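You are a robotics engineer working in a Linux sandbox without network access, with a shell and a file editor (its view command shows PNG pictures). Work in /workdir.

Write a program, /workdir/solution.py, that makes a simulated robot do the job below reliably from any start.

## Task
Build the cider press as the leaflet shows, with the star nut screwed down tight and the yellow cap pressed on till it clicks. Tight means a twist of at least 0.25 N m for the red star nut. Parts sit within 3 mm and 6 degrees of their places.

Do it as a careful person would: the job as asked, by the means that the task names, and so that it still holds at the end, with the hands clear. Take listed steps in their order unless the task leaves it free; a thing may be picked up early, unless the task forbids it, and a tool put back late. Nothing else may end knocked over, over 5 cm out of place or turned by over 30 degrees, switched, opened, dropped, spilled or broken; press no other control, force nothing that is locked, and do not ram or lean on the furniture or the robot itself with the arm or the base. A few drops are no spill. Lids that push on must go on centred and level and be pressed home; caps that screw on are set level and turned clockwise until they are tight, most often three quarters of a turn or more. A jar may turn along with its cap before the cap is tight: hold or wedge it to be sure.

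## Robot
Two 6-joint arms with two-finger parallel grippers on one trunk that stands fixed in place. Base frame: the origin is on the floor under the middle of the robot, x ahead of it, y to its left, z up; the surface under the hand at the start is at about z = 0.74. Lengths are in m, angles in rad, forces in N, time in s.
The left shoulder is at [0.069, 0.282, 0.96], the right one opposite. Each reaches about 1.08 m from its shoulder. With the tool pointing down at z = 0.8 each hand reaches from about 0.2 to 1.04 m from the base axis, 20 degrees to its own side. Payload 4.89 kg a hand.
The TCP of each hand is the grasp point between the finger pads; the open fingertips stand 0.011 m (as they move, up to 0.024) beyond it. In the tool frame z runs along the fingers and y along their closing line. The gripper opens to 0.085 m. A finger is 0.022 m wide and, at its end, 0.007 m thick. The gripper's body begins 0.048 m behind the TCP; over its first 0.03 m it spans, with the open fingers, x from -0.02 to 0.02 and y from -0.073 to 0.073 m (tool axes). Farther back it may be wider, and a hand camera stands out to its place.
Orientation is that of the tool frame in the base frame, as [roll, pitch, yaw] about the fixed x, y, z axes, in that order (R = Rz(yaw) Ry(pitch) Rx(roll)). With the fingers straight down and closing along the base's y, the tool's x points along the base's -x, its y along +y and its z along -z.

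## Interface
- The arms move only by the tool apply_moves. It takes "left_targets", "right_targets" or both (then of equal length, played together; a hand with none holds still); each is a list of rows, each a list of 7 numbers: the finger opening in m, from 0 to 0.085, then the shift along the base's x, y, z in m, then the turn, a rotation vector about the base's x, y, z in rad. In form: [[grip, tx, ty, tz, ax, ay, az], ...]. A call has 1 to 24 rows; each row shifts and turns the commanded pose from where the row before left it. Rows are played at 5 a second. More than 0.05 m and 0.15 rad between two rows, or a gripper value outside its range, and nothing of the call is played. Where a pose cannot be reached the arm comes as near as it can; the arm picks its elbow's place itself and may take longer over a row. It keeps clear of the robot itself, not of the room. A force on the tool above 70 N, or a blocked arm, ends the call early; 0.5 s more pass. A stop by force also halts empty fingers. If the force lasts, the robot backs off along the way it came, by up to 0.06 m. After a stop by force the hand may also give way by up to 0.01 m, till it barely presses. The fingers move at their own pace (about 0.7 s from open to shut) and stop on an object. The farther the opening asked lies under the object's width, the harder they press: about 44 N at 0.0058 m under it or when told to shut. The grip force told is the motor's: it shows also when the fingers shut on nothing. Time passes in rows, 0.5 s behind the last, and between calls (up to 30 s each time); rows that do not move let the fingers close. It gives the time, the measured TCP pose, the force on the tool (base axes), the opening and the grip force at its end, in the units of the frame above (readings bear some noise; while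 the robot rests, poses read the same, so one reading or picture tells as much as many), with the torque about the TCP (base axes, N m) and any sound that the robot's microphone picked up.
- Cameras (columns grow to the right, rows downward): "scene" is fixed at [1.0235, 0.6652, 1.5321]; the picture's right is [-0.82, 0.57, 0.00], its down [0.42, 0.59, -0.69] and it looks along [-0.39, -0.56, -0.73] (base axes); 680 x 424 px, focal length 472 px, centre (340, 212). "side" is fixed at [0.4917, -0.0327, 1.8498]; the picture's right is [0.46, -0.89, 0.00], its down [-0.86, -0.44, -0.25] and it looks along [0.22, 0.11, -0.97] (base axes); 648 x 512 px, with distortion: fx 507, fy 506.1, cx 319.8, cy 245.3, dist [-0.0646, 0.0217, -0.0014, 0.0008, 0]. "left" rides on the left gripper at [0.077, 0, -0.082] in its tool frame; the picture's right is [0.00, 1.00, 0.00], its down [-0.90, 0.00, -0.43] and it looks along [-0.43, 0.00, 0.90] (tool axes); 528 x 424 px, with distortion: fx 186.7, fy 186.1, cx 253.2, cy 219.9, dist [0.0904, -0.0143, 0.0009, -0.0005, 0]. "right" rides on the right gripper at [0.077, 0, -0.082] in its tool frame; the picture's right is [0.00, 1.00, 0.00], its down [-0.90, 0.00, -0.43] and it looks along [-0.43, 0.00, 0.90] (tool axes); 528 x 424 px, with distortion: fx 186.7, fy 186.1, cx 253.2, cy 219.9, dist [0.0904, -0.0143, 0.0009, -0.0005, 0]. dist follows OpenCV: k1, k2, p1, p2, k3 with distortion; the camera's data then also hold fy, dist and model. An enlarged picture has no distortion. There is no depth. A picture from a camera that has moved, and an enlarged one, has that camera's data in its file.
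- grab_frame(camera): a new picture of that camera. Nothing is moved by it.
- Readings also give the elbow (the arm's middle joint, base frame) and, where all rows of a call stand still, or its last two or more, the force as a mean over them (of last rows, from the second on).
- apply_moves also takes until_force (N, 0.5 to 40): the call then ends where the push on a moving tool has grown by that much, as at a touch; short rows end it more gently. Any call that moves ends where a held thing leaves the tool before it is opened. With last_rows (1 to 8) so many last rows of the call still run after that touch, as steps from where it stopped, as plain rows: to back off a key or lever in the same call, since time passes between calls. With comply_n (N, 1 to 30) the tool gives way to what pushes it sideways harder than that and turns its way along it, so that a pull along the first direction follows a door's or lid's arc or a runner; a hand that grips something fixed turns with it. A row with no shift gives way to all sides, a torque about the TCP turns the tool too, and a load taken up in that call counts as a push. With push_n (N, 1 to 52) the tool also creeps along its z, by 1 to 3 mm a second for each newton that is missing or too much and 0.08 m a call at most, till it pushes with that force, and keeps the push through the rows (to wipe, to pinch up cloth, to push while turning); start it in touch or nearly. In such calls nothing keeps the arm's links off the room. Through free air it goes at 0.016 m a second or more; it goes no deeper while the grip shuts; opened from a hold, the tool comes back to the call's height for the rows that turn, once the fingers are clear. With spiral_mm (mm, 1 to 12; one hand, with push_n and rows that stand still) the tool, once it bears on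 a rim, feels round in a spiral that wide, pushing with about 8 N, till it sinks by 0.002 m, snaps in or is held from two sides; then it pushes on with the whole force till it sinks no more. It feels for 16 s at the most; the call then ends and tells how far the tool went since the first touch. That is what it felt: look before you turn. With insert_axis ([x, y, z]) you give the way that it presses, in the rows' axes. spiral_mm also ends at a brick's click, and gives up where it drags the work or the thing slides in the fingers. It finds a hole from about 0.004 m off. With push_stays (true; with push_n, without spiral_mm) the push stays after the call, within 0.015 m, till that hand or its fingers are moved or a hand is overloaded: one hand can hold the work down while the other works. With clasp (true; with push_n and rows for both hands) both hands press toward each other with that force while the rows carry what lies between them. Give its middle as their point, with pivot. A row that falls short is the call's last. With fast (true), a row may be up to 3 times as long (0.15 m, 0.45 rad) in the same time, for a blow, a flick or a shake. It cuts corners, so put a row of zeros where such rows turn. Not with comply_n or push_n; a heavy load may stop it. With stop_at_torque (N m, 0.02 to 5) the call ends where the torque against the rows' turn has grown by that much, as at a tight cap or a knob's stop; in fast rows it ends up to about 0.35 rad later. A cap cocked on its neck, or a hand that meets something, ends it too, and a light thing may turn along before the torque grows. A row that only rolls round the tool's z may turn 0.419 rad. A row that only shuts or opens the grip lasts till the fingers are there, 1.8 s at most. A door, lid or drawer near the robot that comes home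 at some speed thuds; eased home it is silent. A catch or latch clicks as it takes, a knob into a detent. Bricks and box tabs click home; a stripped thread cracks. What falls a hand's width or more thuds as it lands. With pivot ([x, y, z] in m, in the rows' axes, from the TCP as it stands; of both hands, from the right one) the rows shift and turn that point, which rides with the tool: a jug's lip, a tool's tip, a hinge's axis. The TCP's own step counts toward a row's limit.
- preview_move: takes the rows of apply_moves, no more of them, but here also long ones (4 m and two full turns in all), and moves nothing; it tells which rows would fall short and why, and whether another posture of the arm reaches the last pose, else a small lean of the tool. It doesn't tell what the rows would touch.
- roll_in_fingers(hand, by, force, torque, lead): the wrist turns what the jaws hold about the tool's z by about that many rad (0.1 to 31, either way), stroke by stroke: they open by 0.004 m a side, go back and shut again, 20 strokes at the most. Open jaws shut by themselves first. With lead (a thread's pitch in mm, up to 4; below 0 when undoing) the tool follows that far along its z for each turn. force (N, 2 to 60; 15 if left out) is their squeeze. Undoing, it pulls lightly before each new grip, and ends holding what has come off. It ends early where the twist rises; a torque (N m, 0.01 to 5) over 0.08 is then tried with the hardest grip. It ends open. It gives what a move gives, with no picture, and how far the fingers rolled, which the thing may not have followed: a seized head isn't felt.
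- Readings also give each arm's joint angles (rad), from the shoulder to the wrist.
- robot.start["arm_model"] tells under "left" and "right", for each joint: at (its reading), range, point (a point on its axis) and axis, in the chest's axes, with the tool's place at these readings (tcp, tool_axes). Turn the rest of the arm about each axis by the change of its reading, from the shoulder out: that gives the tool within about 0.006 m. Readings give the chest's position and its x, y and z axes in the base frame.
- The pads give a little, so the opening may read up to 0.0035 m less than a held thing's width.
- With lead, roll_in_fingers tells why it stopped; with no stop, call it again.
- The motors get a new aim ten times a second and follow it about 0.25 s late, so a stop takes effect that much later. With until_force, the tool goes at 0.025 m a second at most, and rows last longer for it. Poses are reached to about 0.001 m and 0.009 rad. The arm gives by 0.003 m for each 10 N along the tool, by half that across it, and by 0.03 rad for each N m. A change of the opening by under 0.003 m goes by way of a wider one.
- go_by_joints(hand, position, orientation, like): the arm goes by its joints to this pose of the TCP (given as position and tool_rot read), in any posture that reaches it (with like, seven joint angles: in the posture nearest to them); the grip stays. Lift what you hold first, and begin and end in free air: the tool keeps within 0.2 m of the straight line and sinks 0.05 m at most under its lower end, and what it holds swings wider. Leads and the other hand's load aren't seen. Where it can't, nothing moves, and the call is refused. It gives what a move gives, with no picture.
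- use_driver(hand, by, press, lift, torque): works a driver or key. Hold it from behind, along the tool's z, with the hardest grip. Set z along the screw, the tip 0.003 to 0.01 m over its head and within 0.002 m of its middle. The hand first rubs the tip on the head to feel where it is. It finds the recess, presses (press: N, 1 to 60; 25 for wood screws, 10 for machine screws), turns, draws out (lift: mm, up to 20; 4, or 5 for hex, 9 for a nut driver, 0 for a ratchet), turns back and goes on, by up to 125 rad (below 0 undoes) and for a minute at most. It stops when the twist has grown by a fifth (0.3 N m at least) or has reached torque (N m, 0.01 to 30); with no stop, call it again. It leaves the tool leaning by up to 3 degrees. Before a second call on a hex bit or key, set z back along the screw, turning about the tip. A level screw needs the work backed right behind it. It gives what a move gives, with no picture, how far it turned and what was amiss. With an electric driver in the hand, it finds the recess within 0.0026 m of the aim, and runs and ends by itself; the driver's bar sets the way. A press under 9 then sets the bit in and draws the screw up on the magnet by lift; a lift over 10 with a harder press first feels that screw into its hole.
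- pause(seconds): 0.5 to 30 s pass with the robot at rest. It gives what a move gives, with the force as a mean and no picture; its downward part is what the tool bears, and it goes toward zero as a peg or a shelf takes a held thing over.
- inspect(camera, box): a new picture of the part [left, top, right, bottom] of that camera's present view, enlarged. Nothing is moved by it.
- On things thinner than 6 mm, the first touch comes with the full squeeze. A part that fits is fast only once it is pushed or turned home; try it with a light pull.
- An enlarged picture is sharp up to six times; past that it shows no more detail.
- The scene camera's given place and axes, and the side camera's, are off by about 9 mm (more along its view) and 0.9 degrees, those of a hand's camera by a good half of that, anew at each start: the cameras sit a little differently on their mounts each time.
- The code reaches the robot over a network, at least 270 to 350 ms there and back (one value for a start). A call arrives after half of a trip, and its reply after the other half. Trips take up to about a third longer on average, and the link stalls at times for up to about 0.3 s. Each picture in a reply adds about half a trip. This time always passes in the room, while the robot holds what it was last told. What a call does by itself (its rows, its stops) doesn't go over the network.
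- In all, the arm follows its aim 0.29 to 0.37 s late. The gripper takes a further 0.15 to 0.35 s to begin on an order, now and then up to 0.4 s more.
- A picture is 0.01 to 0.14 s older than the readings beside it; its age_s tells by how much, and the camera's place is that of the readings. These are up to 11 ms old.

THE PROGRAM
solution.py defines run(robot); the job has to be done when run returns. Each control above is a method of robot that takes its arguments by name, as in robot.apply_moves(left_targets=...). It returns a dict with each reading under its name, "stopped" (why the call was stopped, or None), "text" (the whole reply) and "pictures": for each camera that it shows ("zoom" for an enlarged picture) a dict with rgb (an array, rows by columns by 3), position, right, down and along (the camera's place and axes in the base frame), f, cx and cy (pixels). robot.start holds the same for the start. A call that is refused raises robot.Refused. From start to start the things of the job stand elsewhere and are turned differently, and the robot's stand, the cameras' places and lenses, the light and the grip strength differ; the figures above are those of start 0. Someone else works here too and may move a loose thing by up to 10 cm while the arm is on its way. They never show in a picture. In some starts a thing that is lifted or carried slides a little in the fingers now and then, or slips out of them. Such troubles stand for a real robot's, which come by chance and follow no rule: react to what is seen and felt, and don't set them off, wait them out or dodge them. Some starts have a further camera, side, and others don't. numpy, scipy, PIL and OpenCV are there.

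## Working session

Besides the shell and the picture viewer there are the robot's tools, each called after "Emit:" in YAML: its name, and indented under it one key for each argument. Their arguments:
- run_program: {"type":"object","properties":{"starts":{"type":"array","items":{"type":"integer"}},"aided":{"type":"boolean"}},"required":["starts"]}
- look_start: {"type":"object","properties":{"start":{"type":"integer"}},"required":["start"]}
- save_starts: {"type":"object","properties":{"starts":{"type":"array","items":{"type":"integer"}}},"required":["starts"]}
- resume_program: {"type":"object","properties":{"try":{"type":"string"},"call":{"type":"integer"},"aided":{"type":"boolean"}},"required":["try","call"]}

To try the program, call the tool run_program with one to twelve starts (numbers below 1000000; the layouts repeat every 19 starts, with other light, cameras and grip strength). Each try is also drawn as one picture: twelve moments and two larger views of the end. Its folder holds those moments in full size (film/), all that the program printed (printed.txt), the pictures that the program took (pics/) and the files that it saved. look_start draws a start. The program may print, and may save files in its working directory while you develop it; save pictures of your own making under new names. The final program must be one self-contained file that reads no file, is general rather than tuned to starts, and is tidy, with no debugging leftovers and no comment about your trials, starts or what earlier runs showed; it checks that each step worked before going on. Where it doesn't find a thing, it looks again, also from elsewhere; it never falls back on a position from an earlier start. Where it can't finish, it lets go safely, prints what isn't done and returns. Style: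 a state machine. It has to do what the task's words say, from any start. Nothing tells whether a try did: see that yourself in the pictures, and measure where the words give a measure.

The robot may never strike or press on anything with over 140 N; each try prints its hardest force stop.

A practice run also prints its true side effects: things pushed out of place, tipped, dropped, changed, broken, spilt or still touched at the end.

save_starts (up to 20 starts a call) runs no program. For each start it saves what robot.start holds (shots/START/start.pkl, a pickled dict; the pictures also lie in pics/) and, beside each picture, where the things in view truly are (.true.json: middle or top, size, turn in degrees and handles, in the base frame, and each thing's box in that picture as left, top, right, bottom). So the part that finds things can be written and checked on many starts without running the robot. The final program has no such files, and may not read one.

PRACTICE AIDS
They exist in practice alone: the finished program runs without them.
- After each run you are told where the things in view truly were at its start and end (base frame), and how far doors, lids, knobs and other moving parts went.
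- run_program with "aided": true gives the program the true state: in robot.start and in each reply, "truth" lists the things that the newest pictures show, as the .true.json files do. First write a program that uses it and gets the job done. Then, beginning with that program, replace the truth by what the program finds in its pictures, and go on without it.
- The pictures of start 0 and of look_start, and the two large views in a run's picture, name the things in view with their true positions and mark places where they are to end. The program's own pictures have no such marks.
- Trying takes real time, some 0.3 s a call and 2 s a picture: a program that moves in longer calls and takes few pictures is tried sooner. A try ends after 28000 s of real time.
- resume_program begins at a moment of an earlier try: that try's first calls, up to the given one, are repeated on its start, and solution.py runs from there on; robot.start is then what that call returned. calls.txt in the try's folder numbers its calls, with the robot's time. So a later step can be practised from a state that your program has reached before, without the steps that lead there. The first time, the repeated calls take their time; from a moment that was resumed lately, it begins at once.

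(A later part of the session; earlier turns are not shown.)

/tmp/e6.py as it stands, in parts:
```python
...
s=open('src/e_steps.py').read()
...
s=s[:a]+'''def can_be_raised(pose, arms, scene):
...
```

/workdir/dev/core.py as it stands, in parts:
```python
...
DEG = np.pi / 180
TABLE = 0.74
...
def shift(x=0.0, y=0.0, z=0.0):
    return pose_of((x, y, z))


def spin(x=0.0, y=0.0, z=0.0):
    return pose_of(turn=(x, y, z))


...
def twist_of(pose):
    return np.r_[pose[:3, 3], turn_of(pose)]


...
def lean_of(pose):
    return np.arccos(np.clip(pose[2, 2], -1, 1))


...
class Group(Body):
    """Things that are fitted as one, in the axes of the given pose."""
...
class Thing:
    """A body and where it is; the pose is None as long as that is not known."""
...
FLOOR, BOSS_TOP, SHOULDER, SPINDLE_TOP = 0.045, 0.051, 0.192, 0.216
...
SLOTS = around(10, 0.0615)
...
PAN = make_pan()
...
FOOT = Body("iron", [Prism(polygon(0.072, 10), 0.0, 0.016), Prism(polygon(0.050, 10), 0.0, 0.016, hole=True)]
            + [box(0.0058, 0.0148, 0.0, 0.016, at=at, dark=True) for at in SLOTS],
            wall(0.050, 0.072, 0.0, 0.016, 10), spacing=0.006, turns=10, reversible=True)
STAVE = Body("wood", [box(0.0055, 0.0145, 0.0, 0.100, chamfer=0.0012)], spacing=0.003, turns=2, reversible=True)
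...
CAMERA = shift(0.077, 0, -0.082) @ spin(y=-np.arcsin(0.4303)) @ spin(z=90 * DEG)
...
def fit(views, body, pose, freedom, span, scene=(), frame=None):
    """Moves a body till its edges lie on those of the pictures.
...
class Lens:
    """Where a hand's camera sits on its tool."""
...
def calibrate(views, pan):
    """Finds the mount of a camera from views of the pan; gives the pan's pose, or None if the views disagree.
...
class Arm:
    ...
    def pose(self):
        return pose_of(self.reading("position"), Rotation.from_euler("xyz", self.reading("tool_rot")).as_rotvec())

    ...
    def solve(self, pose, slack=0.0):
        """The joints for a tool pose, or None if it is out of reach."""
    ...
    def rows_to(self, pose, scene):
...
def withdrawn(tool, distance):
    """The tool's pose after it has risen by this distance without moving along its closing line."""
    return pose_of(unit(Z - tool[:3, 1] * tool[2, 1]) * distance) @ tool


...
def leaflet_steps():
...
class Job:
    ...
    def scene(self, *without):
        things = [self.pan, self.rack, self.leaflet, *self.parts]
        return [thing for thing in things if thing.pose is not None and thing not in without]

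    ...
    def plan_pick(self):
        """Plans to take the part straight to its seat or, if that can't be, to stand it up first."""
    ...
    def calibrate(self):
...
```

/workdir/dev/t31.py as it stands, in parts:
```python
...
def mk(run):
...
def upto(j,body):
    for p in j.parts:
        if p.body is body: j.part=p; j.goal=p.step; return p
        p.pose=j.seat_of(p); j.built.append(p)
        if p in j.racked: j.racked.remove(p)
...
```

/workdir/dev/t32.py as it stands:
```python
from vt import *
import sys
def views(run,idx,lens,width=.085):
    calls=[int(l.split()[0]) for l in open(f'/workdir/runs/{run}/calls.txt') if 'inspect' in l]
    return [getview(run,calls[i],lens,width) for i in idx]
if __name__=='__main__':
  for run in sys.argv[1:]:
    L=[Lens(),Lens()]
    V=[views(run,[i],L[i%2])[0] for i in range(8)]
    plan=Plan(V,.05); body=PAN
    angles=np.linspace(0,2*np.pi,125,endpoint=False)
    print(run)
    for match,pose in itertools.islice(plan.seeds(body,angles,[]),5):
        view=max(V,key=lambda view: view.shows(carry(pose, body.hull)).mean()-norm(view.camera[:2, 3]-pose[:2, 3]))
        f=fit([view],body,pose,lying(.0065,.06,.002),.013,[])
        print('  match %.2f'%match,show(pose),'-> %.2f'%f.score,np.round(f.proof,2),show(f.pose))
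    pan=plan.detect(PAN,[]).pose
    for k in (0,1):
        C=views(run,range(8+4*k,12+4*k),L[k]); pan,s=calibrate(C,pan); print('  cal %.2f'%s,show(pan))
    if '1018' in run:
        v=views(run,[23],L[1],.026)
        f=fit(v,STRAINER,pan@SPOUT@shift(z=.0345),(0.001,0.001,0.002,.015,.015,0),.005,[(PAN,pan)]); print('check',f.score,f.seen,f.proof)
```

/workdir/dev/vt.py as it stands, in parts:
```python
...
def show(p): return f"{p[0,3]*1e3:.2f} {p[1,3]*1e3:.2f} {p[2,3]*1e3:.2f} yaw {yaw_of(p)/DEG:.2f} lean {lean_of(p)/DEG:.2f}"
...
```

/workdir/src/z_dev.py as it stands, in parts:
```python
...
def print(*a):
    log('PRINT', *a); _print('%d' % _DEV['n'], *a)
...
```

View /workdir/s1.png

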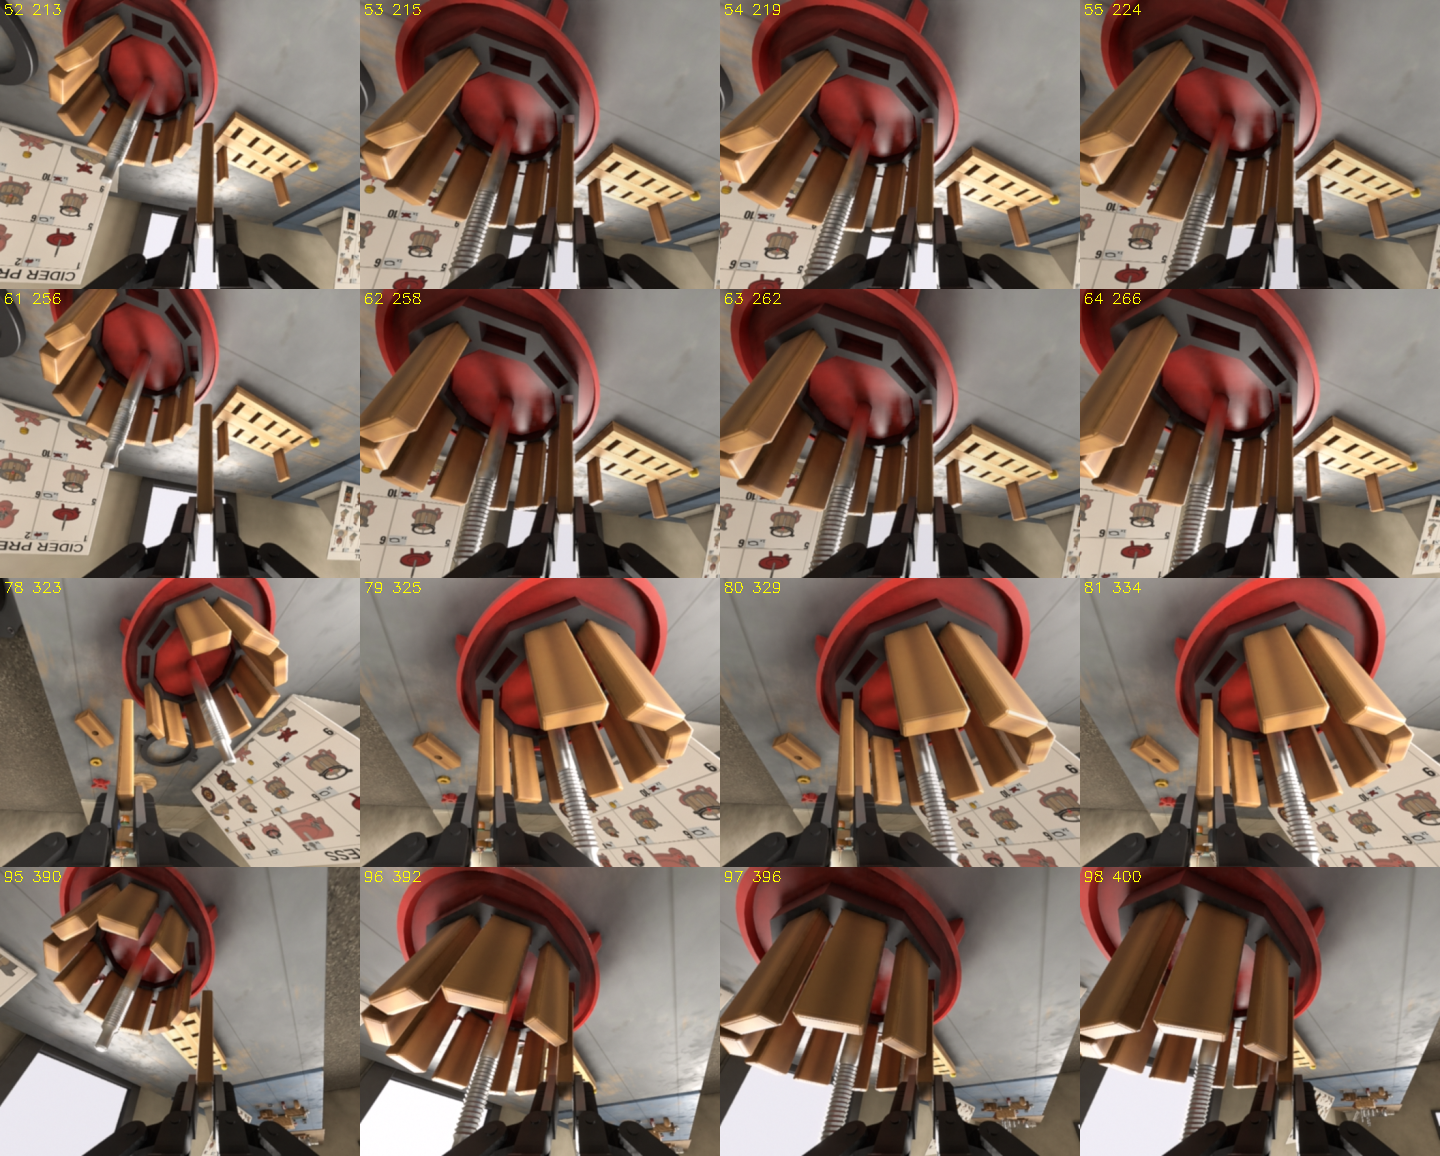

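```bash
cd /workdir/dev && cat > t37.py <<'E'
from t31 import *
rng=np.random.default_rng(0)
for name,xy in [('NUT',(.335,-.41))]*3+[('NUT',(.30,-.44)),('CAP',(.30,.42)),('STRAINER',(.30,-.42)),('BLOCK',(.32,-.42)),('THRUST',(.30,-.42)),('PLATE',(.34,-.42)),('HOOP',(.36,-.42)),('FOOT',(.35,.42))]:
    j=mk('023_start2009'); body=getattr(core,name); p=upto(j,body); p.pose=shift(*xy,TABLE)@spin(z=rng.uniform(0,7)); t0=time.process_time()
    m=j.plan_pick()
    if not m: print(name,xy,'NONE'); continue
    tool=p.pose@m.grasp.tool
    try: m.arm.grip=m.grasp.opening; r=len(m.arm.rows_to(withdrawn(tool,.045),j.scene()))
    except Trouble as e: r=e
    print(name,xy,j.goal.name,m.arm.name,'w%.0f'%(m.grasp.width*1e3),m.arm.solve(tool),r,'%.1fs'%(time.process_time()-t0))
E
python3 t37.py > /tmp/o37.txt 2>&1 &
cat > t38.py <<'E'
from t32 import *
run='025_start3010'
L=[Lens(),Lens()]
pan=shift(.7345,.088,TABLE)@spin(z=79.5*DEG)
for k in (0,1):
    C=views(run,range(8+4*k,12+4*k),L[k]); p=calibrate(C,pan); print('  cal',show(p),twist_of(inv(CAMERA)@L[k].mount)*1e3)
pan=p
foot=pan@shift(z=FLOOR)@spin(z=-1.5*DEG)
ims=[]
G=[s for s in leaflet_steps() if s.body is STAVE][0].grasps
for idx,k in ((range(52,59),0),(range(61,68),0),(range(78,85),1),(range(95,100),0)):
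    hold=None
    for i in idx:
        v=views(run,[i],L[k],.011)[0]
        if hold is None:
            g=min(G,key=lambda g:lean_of(v.tool@inv(g.tool))+g.cost*.01); hold=inv(g.tool)
            slot=min((foot@s for s in SLOTS),key=lambda s:norm((s-v.tool@hold)[:2,3]))
        staves=[Thing(STAVE,foot@s) for s in SLOTS if norm((foot@s-slot)[:2,3])>.01]
        held=Thing(STAVE,v.tool@hold)
        f=fit([v],STAVE,held.pose,(.003,.0005,.003,.006,.06,.006),.008,[Thing(PAN,pan),Thing(FOOT,foot)],v.tool)
        q=pan
        for _ in range(3):
            F=fit([v],Group(pan,[Thing(PAN,pan),Thing(FOOT,foot)]),q,np.array([0.001, 0.001, 0.0006, 0.002, 0.002, 0.01]),.004,staves+[held]); q=F.pose
        rel=lambda p:(inv(slot)@p)[:3,3]*1e3
        print(i,'nominal',rel(held.pose),'l%.1f'%(lean_of(held.pose)/DEG),'fit',rel(f.pose),'l%.1f s%.2f p%.2f'%(lean_of(f.pose)/DEG,f.score,f.proof[[2,4]].mean()),'press slot',rel(q@inv(pan)@slot),'s%.2f'%F.score)
E
python3 t38.py; wait; cat /tmp/o37.txt
```

```text
  cal 734.83 88.40 741.32 yaw 79.55 lean 0.18 [3.93 0.55 2.35 4.41 1.44 0.1 ]
  cal 733.34 88.42 739.97 yaw 79.40 lean 0.13 [-1.16 -3.04 -5.    1.09  0.94  3.74]
52 nominal [ 19.01  -3.71 113.45] l0.2 fit [ 18.72 -20.34 114.15] l6.2 s0.85 p0.12 press slot [-0.91 -1.23  0.18] s0.69
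53 nominal [-2.05 -2.57 27.54] l0.6 fit [-2.41 -3.45 26.3 ] l0.6 s0.47 p0.28 press slot [-1.18 -1.33  0.65] s0.64
54 nominal [-0.87 -1.72 22.77] l0.7 fit [-1.29 -2.76 21.78] l0.7 s0.46 p0.25 press slot [-1.05 -1.27  0.46] s0.65
55 nominal [-1.82 -8.11 22.4 ] l4.2 fit [ -2.71 -14.08  21.37] l5.1 s0.47 p0.17 press slot [-0.98 -1.13  0.51] s0.62
56 nominal [-0.33 -7.8  22.85] l3.8 fit [-1.05 -5.74 20.85] l1.1 s0.41 p0.27 press slot [-1.08 -1.07  0.43] s0.62
57 nominal [-2.55 -8.2  21.56] l4.1 fit [-2.5  -7.57 19.92] l2.3 s0.45 p0.23 press slot [-1.01 -1.44  0.31] s0.63
58 nominal [-1.13 -8.71 21.69] l4.3 fit [ -2.16 -15.44  20.59] l5.4 s0.48 p0.14 press slot [-1.09 -1.22  0.3 ] s0.62
61 nominal [ 17.62  -0.13 116.05] l0.3 fit [ 16.18 -15.86 114.75] l4.8 s0.85 p0.10 press slot [-0.95 -0.86  0.67] s0.68
62 nominal [-0.85 -1.08 28.1 ] l0.1 fit [-2.07 -1.81 26.74] l0.7 s0.50 p0.32 press slot [-1.   -1.24  0.72] s0.62
63 nominal [ 0.85  0.64 22.73] l0.2 fit [-0.6  -1.39 21.54] l0.2 s0.48 p0.39 press slot [-1.06 -0.91  0.27] s0.62
64 nominal [ 0.85 -6.67 23.51] l4.2 fit [ -0.21 -23.72  23.3 ] l9.1 s0.53 p0.07 press slot [-1.02 -0.9   0.49] s0.55
65 nominal [ 0.08 -6.65 23.45] l4.3 fit [ -0.74 -23.63  23.23] l9.1 s0.54 p0.09 press slot [-1.08 -0.8   0.35] s0.55
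66 nominal [ 0.52 -7.09 23.36] l4.7 fit [ -0.35 -23.84  23.29] l9.4 s0.52 p0.06 press slot [-1.3  -0.85  0.31] s0.55
67 nominal [ 0.23 -6.33 22.86] l4.4 fit [ -0.56 -23.45  22.73] l9.3 s0.54 p0.06 press slot [-1.01 -0.93  0.43] s0.53
78 nominal [ 20.88   0.59 111.15] l0.2 fit [ 22.31  -6.95 107.12] l2.8 s0.11 p0.46 press slot [ 3.44 -4.38 -1.49] s0.52
79 nominal [-1.28  5.75 28.27] l3.4 fit [ 2.63 14.32 32.12] l6.1 s0.30 p0.23 press slot [ 0.63 -1.47 -0.88] s0.32
80 nominal [-1.28  5.88 25.69] l3.9 fit [  4.27 -15.13  29.92] l4.2 s0.51 p0.32 press slot [ 0.4  -1.49 -2.1 ] s0.35
81 nominal [-1.89  4.71 25.59] l2.4 fit [-2.14 19.8  31.78] l9.3 s0.07 p0.31 press slot [ 0.59 -1.5  -1.22] s0.32
82 nominal [ 0.66  8.83 25.28] l5.3 fit [  6.08 -11.92  29.74] l2.1 s0.58 p0.23 press slot [ 1.3  -0.81 -0.61] s0.30
83 nominal [-0.39 14.59 25.66] l7.9 fit [ 1.    6.43 23.27] l4.2 s0.09 p0.38 press slot [ 1.27 -0.58 -0.67] s0.31
84 nominal [-1.34  5.91 25.63] l2.4 fit [  4.76 -17.38  37.85] l7.6 s0.63 p0.33 press slot [ 1.21 -1.31 -0.16] s0.32
95 nominal [ 21.96   1.08 112.33] l0.1 fit [ 21.88 -16.08 111.77] l4.9 s0.86 p0.16 press slot [-1.74  0.26  0.68] s0.73
96 nominal [-3.49  1.   27.92] l0.1 fit [-2.61 -5.9  30.21] l2.0 s0.38 p0.35 press slot [-2.    0.95  0.79] s0.72
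97 nominal [-2.88 -5.66 24.56] l7.9 fit [-2.99  5.   21.85] l2.2 s0.26 p0.52 press slot [-2.03  1.12  0.77] s0.71
98 nominal [ -1.4  -11.45  24.92] l11.2 fit [-2.23 -8.22 26.31] l9.2 s0.26 p0.14 press slot [-1.77 -1.38  0.86] s0.69
99 nominal [ -0.72 -13.8   27.71] l11.2 fit [ -0.88 -14.44  23.71] l10.3 s0.31 p0.50 press slot [-1.87 -1.59  1.06] s0.73
NUT (0.335, -0.41) detour right w10 [-0.39  0.23  2.39  0.42 -0.06  0.13] 14 2.5s
NUT (0.335, -0.41) detour right w10 [-0.17  0.31  2.3   0.5  -0.25  0.42] 13 2.1s
NUT (0.335, -0.41) detour right w10 [-0.22  0.24  2.39  0.37 -0.2   0.47] 13 2.4s
NUT (0.3, -0.44) detour right w10 [-0.38  0.18  2.48  0.37 -0.19  0.46] 14 2.4s
CAP (0.3, 0.42) yellow cap right w20 [ 1.03  1.    1.25 -0.37  0.38  0.75] 18 0.3s
STRAINER (0.3, -0.42) strainer right w12 [-0.46  0.12  2.48  0.51 -0.11  0.19] 14 2.5s
BLOCK (0.32, -0.42) pressure block left w36 [-0.99  1.03  1.16 -0.28 -0.45 -0.98] 24 0.4s
THRUST (0.3, -0.42) thrust ring left w34 [-1.03  1.01  1.24 -0.36 -0.38 -0.78] 25 0.8s
PLATE (0.34, -0.42) pressing plate right w34 [-0.46  0.07  2.34  0.52 -0.04  0.07] 13 0.4s
HOOP (0.36, -0.42) top hoop right w18 [-0.29  0.26  2.48 -0.    0.    0.56] 12 0.2s
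FOOT (0.35, 0.42) foot ring left w22 [ 0.3   0.35  2.24  0.63 -0.04  0.06] 9 3.1s
```

```bash
cd /workdir; ls; wc -l src/*; cat src/f_job.py
```

```text
build.py
dev
lg.sh
lg2.sh
pics
runs
s1.png
s2.png
sheet.py
shots
solution.py
src
start0
   365 src/a_shapes.py
   254 src/b_vision.py
   230 src/c_detect.py
   269 src/d_arm.py
   206 src/e_steps.py
   634 src/f_job.py
   130 src/z_dev.py
  2088 total


# ---------------------------------------------------------------- the job

RECOGNISED = 0.5
SEATED = np.array([0.003, 0.003, 6 * DEG])
TIGHT = 0.5
STROKE_END = -2.2
BETWEEN_WINGS = grasps((0, 0, 0.0215), 0.044, 0.014, [0], [45])[0]
WING_PLAY = 0.12
MAX_TRIES, MAX_TIME = 12, 3000
NUDGES = np.array([(0, 0), (0, 0), (1, 0), (-1, 0), (0, 1), (0, -1)]) * 0.0015


class Moved(Trouble):
    """The press or the rack is not where it was."""

    def __init__(self, name, things):
        super().__init__(f"the {name} is not where it was")
        self.things = things


class Part(Thing):
    """A part of the kit, its step of the leaflet, where it has been, and what has gone wrong with it."""

    def __init__(self, step):
        super().__init__(step.body)
        self.step, self.trail, self.tries, self.failed = step, [], 0, []
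        self.loose, self.put_off = step.body in (NUT, CAP), False


class Job:
    """The state machine. Each state is a method that returns the next state.

    part is the part whose turn it is. goal is what the hand is doing with it: its step
    of the leaflet, or a detour that puts it down on the table to be taken anew.
    """

    def __init__(self, robot):
        self.rig = Rig(robot)
        self.pan, self.rack, self.leaflet = Thing(PAN), Thing(RACK), Thing(LEAFLET)
        self.parts = [Part(step) for step in leaflet_steps()]
        self.foot = next(part for part in self.parts if part.body is FOOT)
        self.racked, self.built, self.spots, self.survey_views = [], [], [], []
        self.part, self.goal, self.move, self.moved = self.parts[0], None, None, None

    def run(self):
        state = self.survey
        while state:
            try:
                state = state()
            except Trouble as trouble:
                print(f"{self.part.step.name if self.goal else 'survey'}: {trouble}")
                self.part.tries += 1
                if isinstance(trouble, Moved):
                    self.moved = trouble.things
                state = self.recover
            if state in (self.recover, self.find, self.pick) and self.is_hopeless():
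                state = self.give_up

    def is_hopeless(self):
        return self.part.tries >= MAX_TRIES or self.rig.now["clock"] > MAX_TIME

    # What is where

    def scene(self, *without):
        things = [self.pan, self.rack, self.leaflet, *self.parts]
        return [thing for thing in things if thing.pose is not None and thing not in without]

    def seat_of(self, part):
        base = self.foot.pose @ shift(z=-FLOOR) if part.body is STAVE else self.pan.pose
        return base @ part.step.seat

    def seat(self):
        """Where the hand is to put the present part."""
        return self.goal.seat if self.on_detour() else self.seat_of(self.part)

    def on_detour(self):
        return self.goal is not self.part.step

    def aim(self, offset=HERE):
        """The tool's pose that holds the part at this offset from its seat."""
        return self.seat() @ offset @ self.move.seated @ inv(self.move.arm.hold)

    def height(self):
        """How far the held part is above its seat."""
        return self.move.arm.pose[2, 3] - self.aim()[2, 3]

    def is_seated(self, part):
        limits = SEATED * min(1, 0.75 + 0.1 * part.tries)
        return (misplacement(part.body, part.pose, self.seat_of(part)) < limits).all()

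    def is_in_press(self, part):
        """Whether a part is only left to be fastened or set straight."""
        limits = {NUT: (0.004, 0.02, 0.2), CAP: (0.004, 0.02, 0.2), HOOP: (0.006, 0.004, 4), BLOCK: (0.003, 0.004, 4)}
        return (misplacement(part.body, part.pose, self.seat_of(part)) < limits.get(part.body, 0)).all()

    def basket(self):
        """Points round the rim of the pan."""
        return carry(self.pan.pose, np.c_[polygon(0.095, 12), np.full(12, 0.055)])

    def track(self, views, things, freedom, span, extra=(), least=0.35):
        """Fits things as one to the views and moves them there if they are recognised.

        Staves in the press only follow, for they lean in their slots.
        """
        origin = things[0].pose
        firm = things[:1] + [thing for thing in things[1:] if thing.body is not STAVE or thing in self.racked]
        found = fit(views, Group(origin, firm), origin, freedom, span, [*self.scene(*firm), *extra])
        if found.score < least or found.seen < 20:
            return False
        for thing in things:
            thing.pose = found.pose @ inv(origin) @ thing.pose
        return True

    def track_press(self, views, extra=()):
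        press, freedom = [self.pan, *self.built], np.array([0.001, 0.001, 0.0006, 0.002, 0.002, 0.01])
        if not any(self.track(views, press, freedom * wider, 0.004 * wider, extra, 0.3) for wider in (1, 3)):
            raise Moved("press", press)

    # Looking

    def park(self, *arms):
        moves = {arm: arm.rows_to(arm.rest, self.scene()) for arm in arms if norm(gap(arm.pose, arm.rest)[:3]) > 0.05}
        if moves:
            self.rig.play(moves)

    def use(self, arm):
        self.park(*(other for other in self.rig.arms if other is not arm))
        return arm

    def sweep(self):
        """Pictures of the whole table, taken by both hands from above, and from elsewhere on each new try."""
        views, turn = [], 0.6 * (self.part.tries % 3)
        for x, y, z, lean in ((0.52, 0.17, 1.14, 0.12), (0.71, 0.19, 1.16, -0.2),
                              (0.73, 0.47, 1.16, -0.2), (0.52, 0.47, 1.14, 0.12)):
            self.rig.play({arm: arm.rows_to(shift(x, y * arm.side, z) @ spin(y=lean) @ spin(z=turn * arm.side) @ DOWN,
                                            self.scene()) + [STILL] for arm in self.rig.arms})
            views += [arm.picture(carry(arm.pose @ CAMERA, np.array([(-0.6, -0.8, 1), (0.6, 0.14, 1)])))
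                      for arm in self.rig.arms]
        return views

    def look_round(self, point, radius):
        """Pictures of a place from all sides."""
        arm = self.use(self.rig.arms[int(point[1] < 0)])
        arm.grip, views = OPEN, []
        for turn in (-2.2, -0.75, 0.75, 2.2):
            with suppress(NoWay):
                views.append(arm.look_at(point, radius, 0.2, self.scene(), turn, 0.25))
        if len(views) < 2:
            views.append(arm.look_at(point, radius, 0.25, self.scene(), 0.0, 0.45))
        return views

    def examine(self, part, point, hints):
        """Looks for a part close to a point; true if it is there."""
        reach = part.body.radius + 0.035
        views = self.look_round(point, reach)
        if norm(point[:2] - self.pan.pose[:2, 3]) < 0.1:
            with suppress(Moved):
                self.track_press(views)
        volume = Volume(views, part.body.tint, self.scene(part), point - reach, point + reach, reach / 24)
        near = [pose for pose in hints if norm(carry(pose, part.body.middle) - point) < reach]
        for found in volume.locate(part.body, near)[:1]:
            if found.score > RECOGNISED - 0.08:
                part.pose = found.pose
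                return True
        return False

    def scan(self, part, point, hints):
        """Looks for a part far round a point or, with no point, all over the table; true if it is found."""
        if point is None:
            self.park(*self.rig.arms)
            views, space = self.sweep(), ((0.25, -0.7, 0), (1.1, 0.7, TABLE + 0.24), 0.006)
        else:
            point = np.r_[max(point[0], 0.38), point[1], TABLE + 0.05]
            views, space = self.look_round(point, 0.17), (point - 0.17, point + 0.17, 0.004)
        scene = self.scene(part)
        results = Volume(views, part.body.tint, scene, *space).locate(part.body, hints)
        results.insert(0, Plan(views, 0.015).detect(part.body, scene))
        poses = [found.pose for found in sorted(results, key=lambda found: -found.score) if found.score > 0.25]
        places = []
        for place in (carry(pose, part.body.middle) for pose in poses):
            if all(norm(place - other) > 0.04 for other in places):
                places.append(place)
        return any(self.examine(part, place, [*poses[:5], *hints]) for place in places[:2])

    def search(self, part, hints=()):
        """Looks for a part where it was, round there, all over the table, and on the rack and the press."""
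        if part.pose is not None:
            if self.examine(part, part.middle, [part.pose, *hints]):
                return True
            part.trail.append(part.pose)
            part.pose = None
        points = [*(carry(pose, part.body.middle) for pose in part.trail[-1:]), None, self.rack.middle, self.pan.middle]
        return any(self.scan(part, point, [*hints, *part.trail[-2:]]) for point in points)

    def spot_pan(self, plan):
        found = plan.detect(PAN, [])
        if found.score < 0.35:
            raise Trouble("the pan is not in sight")
        self.pan.pose = found.pose

    def relocate(self, things):
        """Finds the press or the rack again, with all that is in it."""
        first = things[0]
        if self.track(self.look_round(first.middle, 0.16), things, lying(0.005, 0.05, 0.001), 0.012):
            return
        self.park(*self.rig.arms)
        height, candidates = (0.05, 1) if first is self.pan else (0.015, 5)
        found = Plan(self.sweep(), height).detect(first.body, self.scene(*things), candidates)
        if found.score < 0.3:
            raise Trouble("the press or the rack is not in sight")
        change = min((found.pose @ turn @ inv(first.pose) for turn in first.body.turns),
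                     key=lambda pose: abs(yaw_of(pose)))
        for thing in things:
            thing.pose = change @ thing.pose

    def review(self, height_known=False):
        """Looks how the part sits in the fingers and, if it goes there, where the press stands."""
        arm, body = self.move.arm, self.part.body
        held = Thing(body, arm.pose @ arm.hold)
        view = arm.picture(held.outline(0.015) if self.on_detour() else np.r_[held.outline(0.008), self.basket()])
        held.pose = seen_in_fingers(view, body, view.tool @ arm.hold, self.scene(), height_known)
        arm.hold = inv(view.tool) @ held.pose
        if not self.on_detour():
            self.track_press([view], [held])
            if body is STAVE:
                self.track([view], [self.foot], lying(0.0005, 0.01), 0.001, [held])

    # Planning and moving

    def plan_detour(self, arms, starts, ways, attitudes):
        """Plans to put the part down on a free spot of the table."""
        body, scene = self.part.body, self.scene(self.part)
        start = (starts[0] if starts else arms[0].pose)[:2, 3]
        spots = sorted(self.spots, key=lambda spot: 0.3 * norm(spot - start) + norm(spot - (0.6, 0)) - 10 * min(
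            clearance(body, shift(*spot, TABLE) @ turn, scene, 0.07) for turn in around(3)))
        for rest, spot in itertools.product(attitudes, spots[:12:4]):
            self.goal = detour(body, spot, rest, ways, self.rig.arms, scene)
            move = plan_move(arms, self.goal, starts, self.seat(), scene, self.part.failed)
            if move:
                return move
        return None

    def plan_pick(self):
        """Plans to take the part straight to its seat or, if that can't be, to stand it up first."""
        part, arms, self.goal = self.part, self.rig.arms, self.part.step
        starts = [part.pose @ turn for turn in part.body.alike]
        move = plan_move(arms, part.step, starts, self.seat(), self.scene(part), part.failed)
        if not move:
            starts, ways = [part.pose], grasps_as_it_lies(part.body, part.pose, self.scene(part))
            move = self.plan_detour(arms, starts, ways, rests(part.body, part.pose))
        if move:
            part.pose = starts[move.taken]
        return move

    def plan_drag(self):
        """Plans to draw the part out of a corner in which the fingers can't get round it."""
        part, scene = self.part, self.scene(self.part)
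        for self.goal in drags(part.body, part.pose, scene)[:8]:
            move = plan_move(self.rig.arms, self.goal, [part.pose], self.seat(), scene, part.failed)
            if move:
                return move
        raise Trouble("the fingers can't get at it")

    def may_wait(self):
        """Whether a stave that is hard to get at can be left till the rack is empty."""
        part = self.part
        return (part.body is STAVE and not part.put_off and any(stave is not part for stave in self.racked)
                and (part.pose is None or norm((part.middle - self.pan.middle)[:2]) > 0.1))

    def lift(self, arm):
        """Draws the hand and its load up till they are clear."""
        if arm.load:
            body, hold, room, pose = arm.load, arm.hold, 0.006, shift(z=0.03) @ arm.pose
        else:
            body, hold, room, pose = fingers(arm.width), HERE, 0.012, shift(z=0.01) @ withdrawn(arm.pose, 0.04)
        while pose[2, 3] < arm.pose[2, 3] + 0.2 and clearance(body, pose @ hold, self.scene()) < room:
            pose = shift(z=0.01) @ pose
        arm.glide(pose, pace=0.3 if arm.load else 0.5, rest=0 if arm.load else 1)

    def lower(self, aside):
        """Lowers the part along its way, slowly where it may touch; true if it got to the end or nearly."""
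        goal, arm, early = self.goal, self.move.arm, self.move.grasp.early
        for attempt in range(4):
            height, steps = self.height(), [0.0005]
            while height > early - 0.008:
                nearest = min(height - entry for entry in (*goal.entries, early, -1) if height > entry - 0.004)
                steps.append(0.0015 if nearest < 0.0045 else min(0.04, nearest - 0.003))
                height -= steps[-1]
            arm.feel_down(steps, 6, aside)
            if self.height() < early + (min(0.005, min(goal.entries) / 2) if attempt else 0) + 0.002:
                return True
            if self.height() > goal.entries[0] - 0.002:
                return False
            aside = arm.reading("contact_force")[:2] / 6000
        return False

    def reach_into_nut(self):
        """Turns the hand back above the nut and lowers the open fingers between its wings."""
        arm, nut, above = self.move.arm, self.part, shift(z=0.022)
        held = arm.pose @ arm.hold
        nut.pose = levelled(held, held[2, 3])
        if arm.grip == 0:
            arm.let_go(OPEN)
        offset = yaw_of(nut.pose @ BETWEEN_WINGS.tool @ inv(arm.pose))
        quarters = np.floor((2.75 - arm.roll - offset) / (np.pi / 2)) * np.pi / 2
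        arm.glide(above @ nut.pose @ spin(z=-offset) @ BETWEEN_WINGS.tool, rest=0)
        arm.grip = BETWEEN_WINGS.width
        arm.play([(0, 0, 0, 0, 0, (offset + quarters) / 15)] * 15 + [STILL])
        nut.pose = nut.pose @ spin(z=quarters)
        if not self.track([arm.picture(nut.outline(0.01))], [nut], lying(0.001, 0.1, 0.002), 0.008):
            raise Trouble("it is not where it was")
        arm.glide(shift(z=0.017) @ nut.pose @ BETWEEN_WINGS.tool)
        if arm.feel_down([0.017], 6):
            raise Trouble("the fingers met its wings")
        arm.hold = inv(BETWEEN_WINGS.tool) @ spin(z=WING_PLAY)

    # States

    def survey(self):
        if self.part.tries == 0:
            self.rig.play({arm: [np.r_[0, 0, 0.04, 0, 0, 0]] * 2 for arm in self.rig.arms})
        else:
            self.park(*self.rig.arms)
        self.survey_views = self.sweep()
        self.spot_pan(Plan(self.survey_views, 0.05))
        return self.calibrate

    def calibrate(self):
        for arm in self.rig.arms:
            middle, aside = self.pan.pose[:3, 3] + (0, 0, FLOOR), (0.0, 0.9, -0.9)[self.part.tries % 3]
            views = [self.use(arm).look_at(middle, 0.14, height, [self.pan], turn, lean) for turn, height, lean in
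                     ((aside, 0.285, 0.0), (1.7, 0.225, 0.0), (aside, 0.215, 0.35), (-1.7, 0.225, 0.0))]
            self.spot_pan(Plan([views[self.part.tries % 4]], 0.05, middle[:2] - 0.18, (0.36, 0.36)))
            pose = calibrate(views, self.pan.pose)
            if pose is None:
                arm.lens.mount = CAMERA
                raise Trouble(f"the {arm.name} camera's views of the pan disagree")
            self.pan.pose = pose
        return self.take_stock

    def take_stock(self):
        score, pose = Plan(self.survey_views, 0.0).leaflet()
        self.leaflet.pose = pose if score > RECOGNISED else None
        plan = Plan(self.survey_views, 0.015)
        for thing in (self.rack, *self.parts):
            thing.pose = None
        found = plan.detect(RACK, self.scene())
        if found.score < 0.4:
            raise Trouble("the rack is not in sight")
        self.rack.pose, self.racked = found.pose, [part for part in self.parts if part.body is STAVE]
        left = self.rig.arms[0].base[:2]
        steps = sorted((stave.step for stave in self.racked),
                       key=lambda step: -norm((self.pan.pose @ step.seat)[:2, 3] - left))
        poses = sorted((found.pose @ slot for slot in RACK_SLOTS), key=lambda pose: norm(pose[:2, 3] - left))
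        for stave, step, pose in zip(self.racked, steps, poses):
            stave.step, stave.pose = step, pose
        parts = [part for body in (FOOT, HOOP, PLATE, BLOCK, NUT, THRUST, CAP, STRAINER)
                 for part in self.parts if part.body is body]
        for part in parts:
            found = plan.detect(part.body, self.scene())
            part.pose = found.pose if found.score > RECOGNISED else None
        places = [thing.pose[:2, 3] for thing in (self.pan, self.rack, *parts) if thing.pose is not None]
        self.spots = places + [spot for ends in itertools.combinations(places, 2)
                               for spot in np.linspace(*ends, 5)[1:-1]]
        for part in parts:
            if part.pose is None:
                self.search(part)
        return self.next_step

    def next_step(self):
        waiting = [part for part in self.parts if part not in self.built]
        if not waiting:
            return self.finish
        self.part, self.goal, self.move = waiting[0], waiting[0].step, None
        return self.find if self.part.pose is None or self.part.tries else self.audit

    def find(self):
        part = self.part
        if self.moved:
            self.relocate(self.moved)
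            self.moved = None
            if part in self.racked:
                return self.pick
        if not self.search(part, [shift(z=height) @ self.seat_of(part) for height in (0, *part.step.entries)]):
            if self.may_wait():
                return self.put_off
            raise Trouble("it is not in sight")
        if part in self.racked:
            self.racked.remove(part)
        return self.accept if self.is_seated(part) and not part.loose else self.audit

    def put_off(self):
        """Lets the other staves go first, into the slots in their order."""
        staves = [part for part in self.parts if part.body is STAVE and part not in self.built]
        first, steps = self.parts.index(self.part), [stave.step for stave in staves]
        self.parts[first:first + len(staves)] = staves = staves[1:] + staves[:1]
        for stave, step in zip(staves, steps):
            stave.step = step
        self.part.put_off = True
        return self.next_step

    def audit(self):
        """Before the nut locks them: takes up again the parts that have been knocked out of place."""
        if self.part.body is not NUT or self.is_in_press(self.part):
            return self.pick
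        views = self.look_round(self.pan.middle, 0.13)
        self.track_press(views)
        for part in [part for part in self.built if part.body in (STRAINER, HOOP, BLOCK) and part.tries < 4]:
            turns = [HERE] if part.body.round else around(24)[:12]
            found = max((fit(views, part.body, part.pose @ turn, lying(0.002, 0.1, 0.001), 0.012, self.scene(part))
                         for turn in turns), key=lambda found: found.score)
            part.pose = found.pose
            if found.score < 0.4 or not self.is_seated(part):
                print(f"{part.step.name}: it seems to have shifted")
                part.tries += 1
                self.built.remove(part)
                return self.next_step
        return self.pick

    def pick(self):
        part, in_press = self.part, self.is_in_press(self.part)
        if in_press and part.loose:
            part.pose = levelled(self.seat_of(part) @ spin(z=yaw_of(inv(self.pan.pose) @ part.pose)), part.pose[2, 3])
        move = self.plan_pick()
        if not move and self.may_wait():
            return self.put_off
        self.move = move = move or self.plan_drag()
        arm = self.use(move.arm)
        arm.grip = move.grasp.opening
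        arm.travel(withdrawn(part.pose @ move.grasp.tool, 0.045), self.scene())
        view = arm.picture(part.outline(0.03 if part in self.racked else 0.012))
        if part in self.racked:
            if not self.track([view], [self.rack, *self.racked], lying(0.003, 0.04, 0.0007), 0.006, least=0.27):
                raise Moved("rack", [self.rack, *self.racked])
            seen = self.track([view], [part], (0.0005, 0.0005, 0, 0.01, 0.01, 0.005), 0.002, least=0.25)
        else:
            standing = lean_of(part.pose) < 0.01
            seen = self.track([view], [part], lying(0.003, 0.04 * (not part.body.round), 0.0007) if standing
                              else (0.002, 0.002, 0.001, 0.01, 0.01, 0.02), 0.006)
        if not seen:
            raise Trouble("it is not where it was")
        target = part.pose @ move.grasp.tool
        way = gap(withdrawn(target, 0.027), target)
        arm.glide(withdrawn(target, 0.027), rest=0)
        if self.goal.name == "drag":
            return self.drag
        if arm.feel_down([-way[2]], 8, way[:2]) and arm.pose[2, 3] > target[2, 3] + 0.003:
            raise Trouble("the fingers met something on their way down")
        arm.close_on(0.006 if self.on_detour() and part.body.round else move.grasp.width - 0.003,
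                     move.grasp.width + 0.002)
        error = twist_of(inv(arm.pose) @ target) * (1, 0, 1, 0, 1, 0)
        arm.hold = pose_of(error[:3], error[3:]) @ inv(move.grasp.tool)
        if in_press and not self.on_detour():
            return {NUT: self.start_thread, CAP: self.press}.get(part.body, self.align)
        arm.take(part.body)
        part.trail.append(part.pose)
        part.pose = None
        if part in self.racked:
            self.racked.remove(part)
        self.lift(arm)
        return self.put_down if self.on_detour() else self.place

    def place(self):
        step, arm = self.part.step, self.move.arm
        above = shift(z=step.entries[0] + 0.012)
        arm.travel(self.aim(step.gate), self.scene())
        if not np.allclose(step.gate, above):
            self.review()
            arm.glide(self.aim(above), pace=0.6)
        height_known = False
        for nudge in NUDGES:
            self.review(height_known)
            aim = self.aim(shift(*nudge, step.entries[0] + 0.003))
            arm.glide(aim)
            if step.body is CAP:
                if self.start_cap():
                    return self.press
            elif self.lower(gap(arm.pose, aim)[:2] * 0.8):
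                return {NUT: self.start_thread, HOOP: self.align}.get(step.body, self.release)
            sag = self.height() - step.entries[0]
            height_known = abs(sag) < 0.008 and step.body is not CAP
            if height_known:
                arm.hold = inv(arm.pose) @ shift(z=-sag) @ arm.pose @ arm.hold
            arm.glide(self.aim(shift(z=step.entries[0] + 0.006)), pace=0.5)
        raise Trouble("it does not go onto its seat")

    def put_down(self):
        arm = self.move.arm
        arm.travel(self.aim(self.goal.gate), self.scene())
        self.review()
        arm.glide(self.aim(shift(z=0.008)))
        arm.feel_down([0.002] * 12, 4)
        self.part.pose = arm.pose @ arm.hold
        arm.let_go(self.move.grasp.opening)
        self.part.pose = tidied(self.part.body, self.part.pose)
        self.part.tries += 1
        self.lift(arm)
        return self.pick if lean_of(self.part.pose) == 0 else self.find

    def drag(self):
        arm, way = self.move.arm, gap(self.part.pose, self.seat()) * (1, 1, 0, 0, 0, 0)
        if arm.feel_down([0.02] + [0.002] * 8, 3):
            arm.play([way / 15] * 15, push_n=5)
            self.part.pose = shift(*way[:3]) @ self.part.pose
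        raise Trouble("it had to be drawn into the open")

    def start_thread(self):
        arm = self.move.arm
        arm.load, self.part.pose = None, arm.pose @ arm.hold
        arm.turn(STROKE_END - arm.roll, push_n=5, stop_at_torque=0.3)
        return self.screw

    def screw(self):
        arm = self.move.arm
        for _ in range(12):
            self.reach_into_nut()
            if arm.turn(STROKE_END - arm.roll, stop_at_torque=0.3):
                if self.height() < 0.005:
                    return self.tighten
                arm.turn(min(2.0, 2.75 - arm.roll))
                arm.hold = inv(BETWEEN_WINGS.tool) @ spin(z=-WING_PLAY)
        raise Trouble("it does not run down its thread")

    def tighten(self):
        arm = self.move.arm
        arm.turn(0.15)
        if not arm.play([(0, 0, 0, 0, 0, -0.03)] * MAX_ROWS, stop_at_torque=TIGHT):
            raise Trouble("it does not get tight")
        self.part.loose = False
        return self.release

    def start_cap(self):
        """Feels the cap onto the tip of the spindle; true if it sank onto it."""
        arm = self.move.arm
        self.rig.heard.clear()
        arm.feel_down([0.0015] * 12, 5)
        arm.play([STILL] * 5, push_n=20, spiral_mm=3, insert_axis=[0, 0, -1])
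        return self.rig.clicked() or (self.height() < 0.005 and norm(gap(arm.pose, self.aim())[:2]) < 0.004)

    def press(self):
        arm = self.move.arm
        arm.load, self.part.pose = None, arm.pose @ arm.hold
        if not self.rig.clicked():
            arm.let_go(self.move.grasp.opening)
            above = self.seat() @ shift(z=0.035 + fingertip(0))
            arm.glide(shift(z=0.04) @ arm.pose, shift(*above[:3, 3]) @ spin(z=yaw_of(arm.pose @ DOWN)) @ DOWN, pace=0.5)
            arm.set_grip(0.0)
            arm.feel_down([0.002] * 12, 4)
        for force in (25, 35, 45):
            if not self.rig.clicked():
                arm.play([STILL] * 5, push_n=force)
        if not self.rig.clicked():
            raise Trouble("it does not click")
        self.part.loose = False
        return self.release

    def align(self):
        """Turns and centres a part that rests on its seat."""
        arm = self.move.arm
        angles = [yaw_of(inv(self.seat() @ turn) @ arm.pose @ arm.hold) for turn in self.goal.turns]
        nearest = np.argmin(np.abs(angles))
        self.move = self.move._replace(seated=self.goal.turns[nearest])
        stages = np.linspace(angles[nearest], 0, int(abs(angles[nearest]) / 0.1) + 2)[1:]
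        arm.glide(*(self.aim(spin(z=angle)) for angle in stages))
        for _ in range(2):
            if norm(gap(arm.pose, self.aim())[:2]) > 0.0006:
                arm.glide(self.aim())
        return self.release

    def release(self):
        arm, seat = self.move.arm, self.seat()
        arm.let_go(self.move.grasp.opening)
        self.part.pose = seat @ spin(z=yaw_of(inv(seat) @ arm.pose @ arm.hold)) if self.part.body is NUT else seat
        arm.glide(shift(z=0.05) @ arm.pose, pace=0.5)
        return self.check

    def check(self):
        part = self.part
        view = self.move.arm.picture(np.r_[part.outline(0.015), self.basket()])
        self.track_press([view])
        tilt = 0.03 if part.body is STAVE else 0.015
        freedom = (0.001, 0.001, 0.002, tilt, tilt, 0 if part.body.round else 0.04)
        least = 0.65 if part.body is STRAINER else 0.4
        if not (self.track([view], [part], freedom, 0.005, least=least) and self.is_seated(part)):
            raise Trouble("it does not seem to sit right")
        return self.accept

    def accept(self):
        self.built.append(self.part)
        return self.next_step

    def recover(self):
        if not self.goal:
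            return self.survey
        if self.move:
            arm = self.move.arm
            self.part.failed.append(self.move)
            if self.part.pose is None:
                self.part.trail.append(arm.pose @ arm.hold)
            if arm.grip == 0 and not arm.load:
                arm.let_go(min(OPEN, arm.width + 0.012))
            if arm.pose[2, 3] < 1.05 or arm.load:
                self.lift(arm)
            if arm.load:
                held = self.move.grasp._replace(tool=inv(arm.hold), early=0.0)
                move = self.plan_detour([arm], [], [held], [HERE, spin(y=np.pi / 2), spin(y=-np.pi / 2)])
                if not move:
                    raise Trouble("no place to put it down is in reach")
                self.move = move
                return self.put_down
            self.move = None
        return self.find

    def give_up(self):
        for arm in self.rig.arms:
            with suppress(Trouble):
                if arm.load:
                    arm.feel_down([0.02] * 24, 5)
            with suppress(Trouble):
                if arm.grip == 0:
                    arm.let_go(min(OPEN, arm.width + 0.012))
                    self.lift(arm)
        print("Not done:", ", ".join(part.step.name for part in self.parts if part not in self.built))
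        return self.finish

    def finish(self):
        with suppress(Trouble):
            self.park(*self.rig.arms)


def run(robot):
    Job(robot).run()
```

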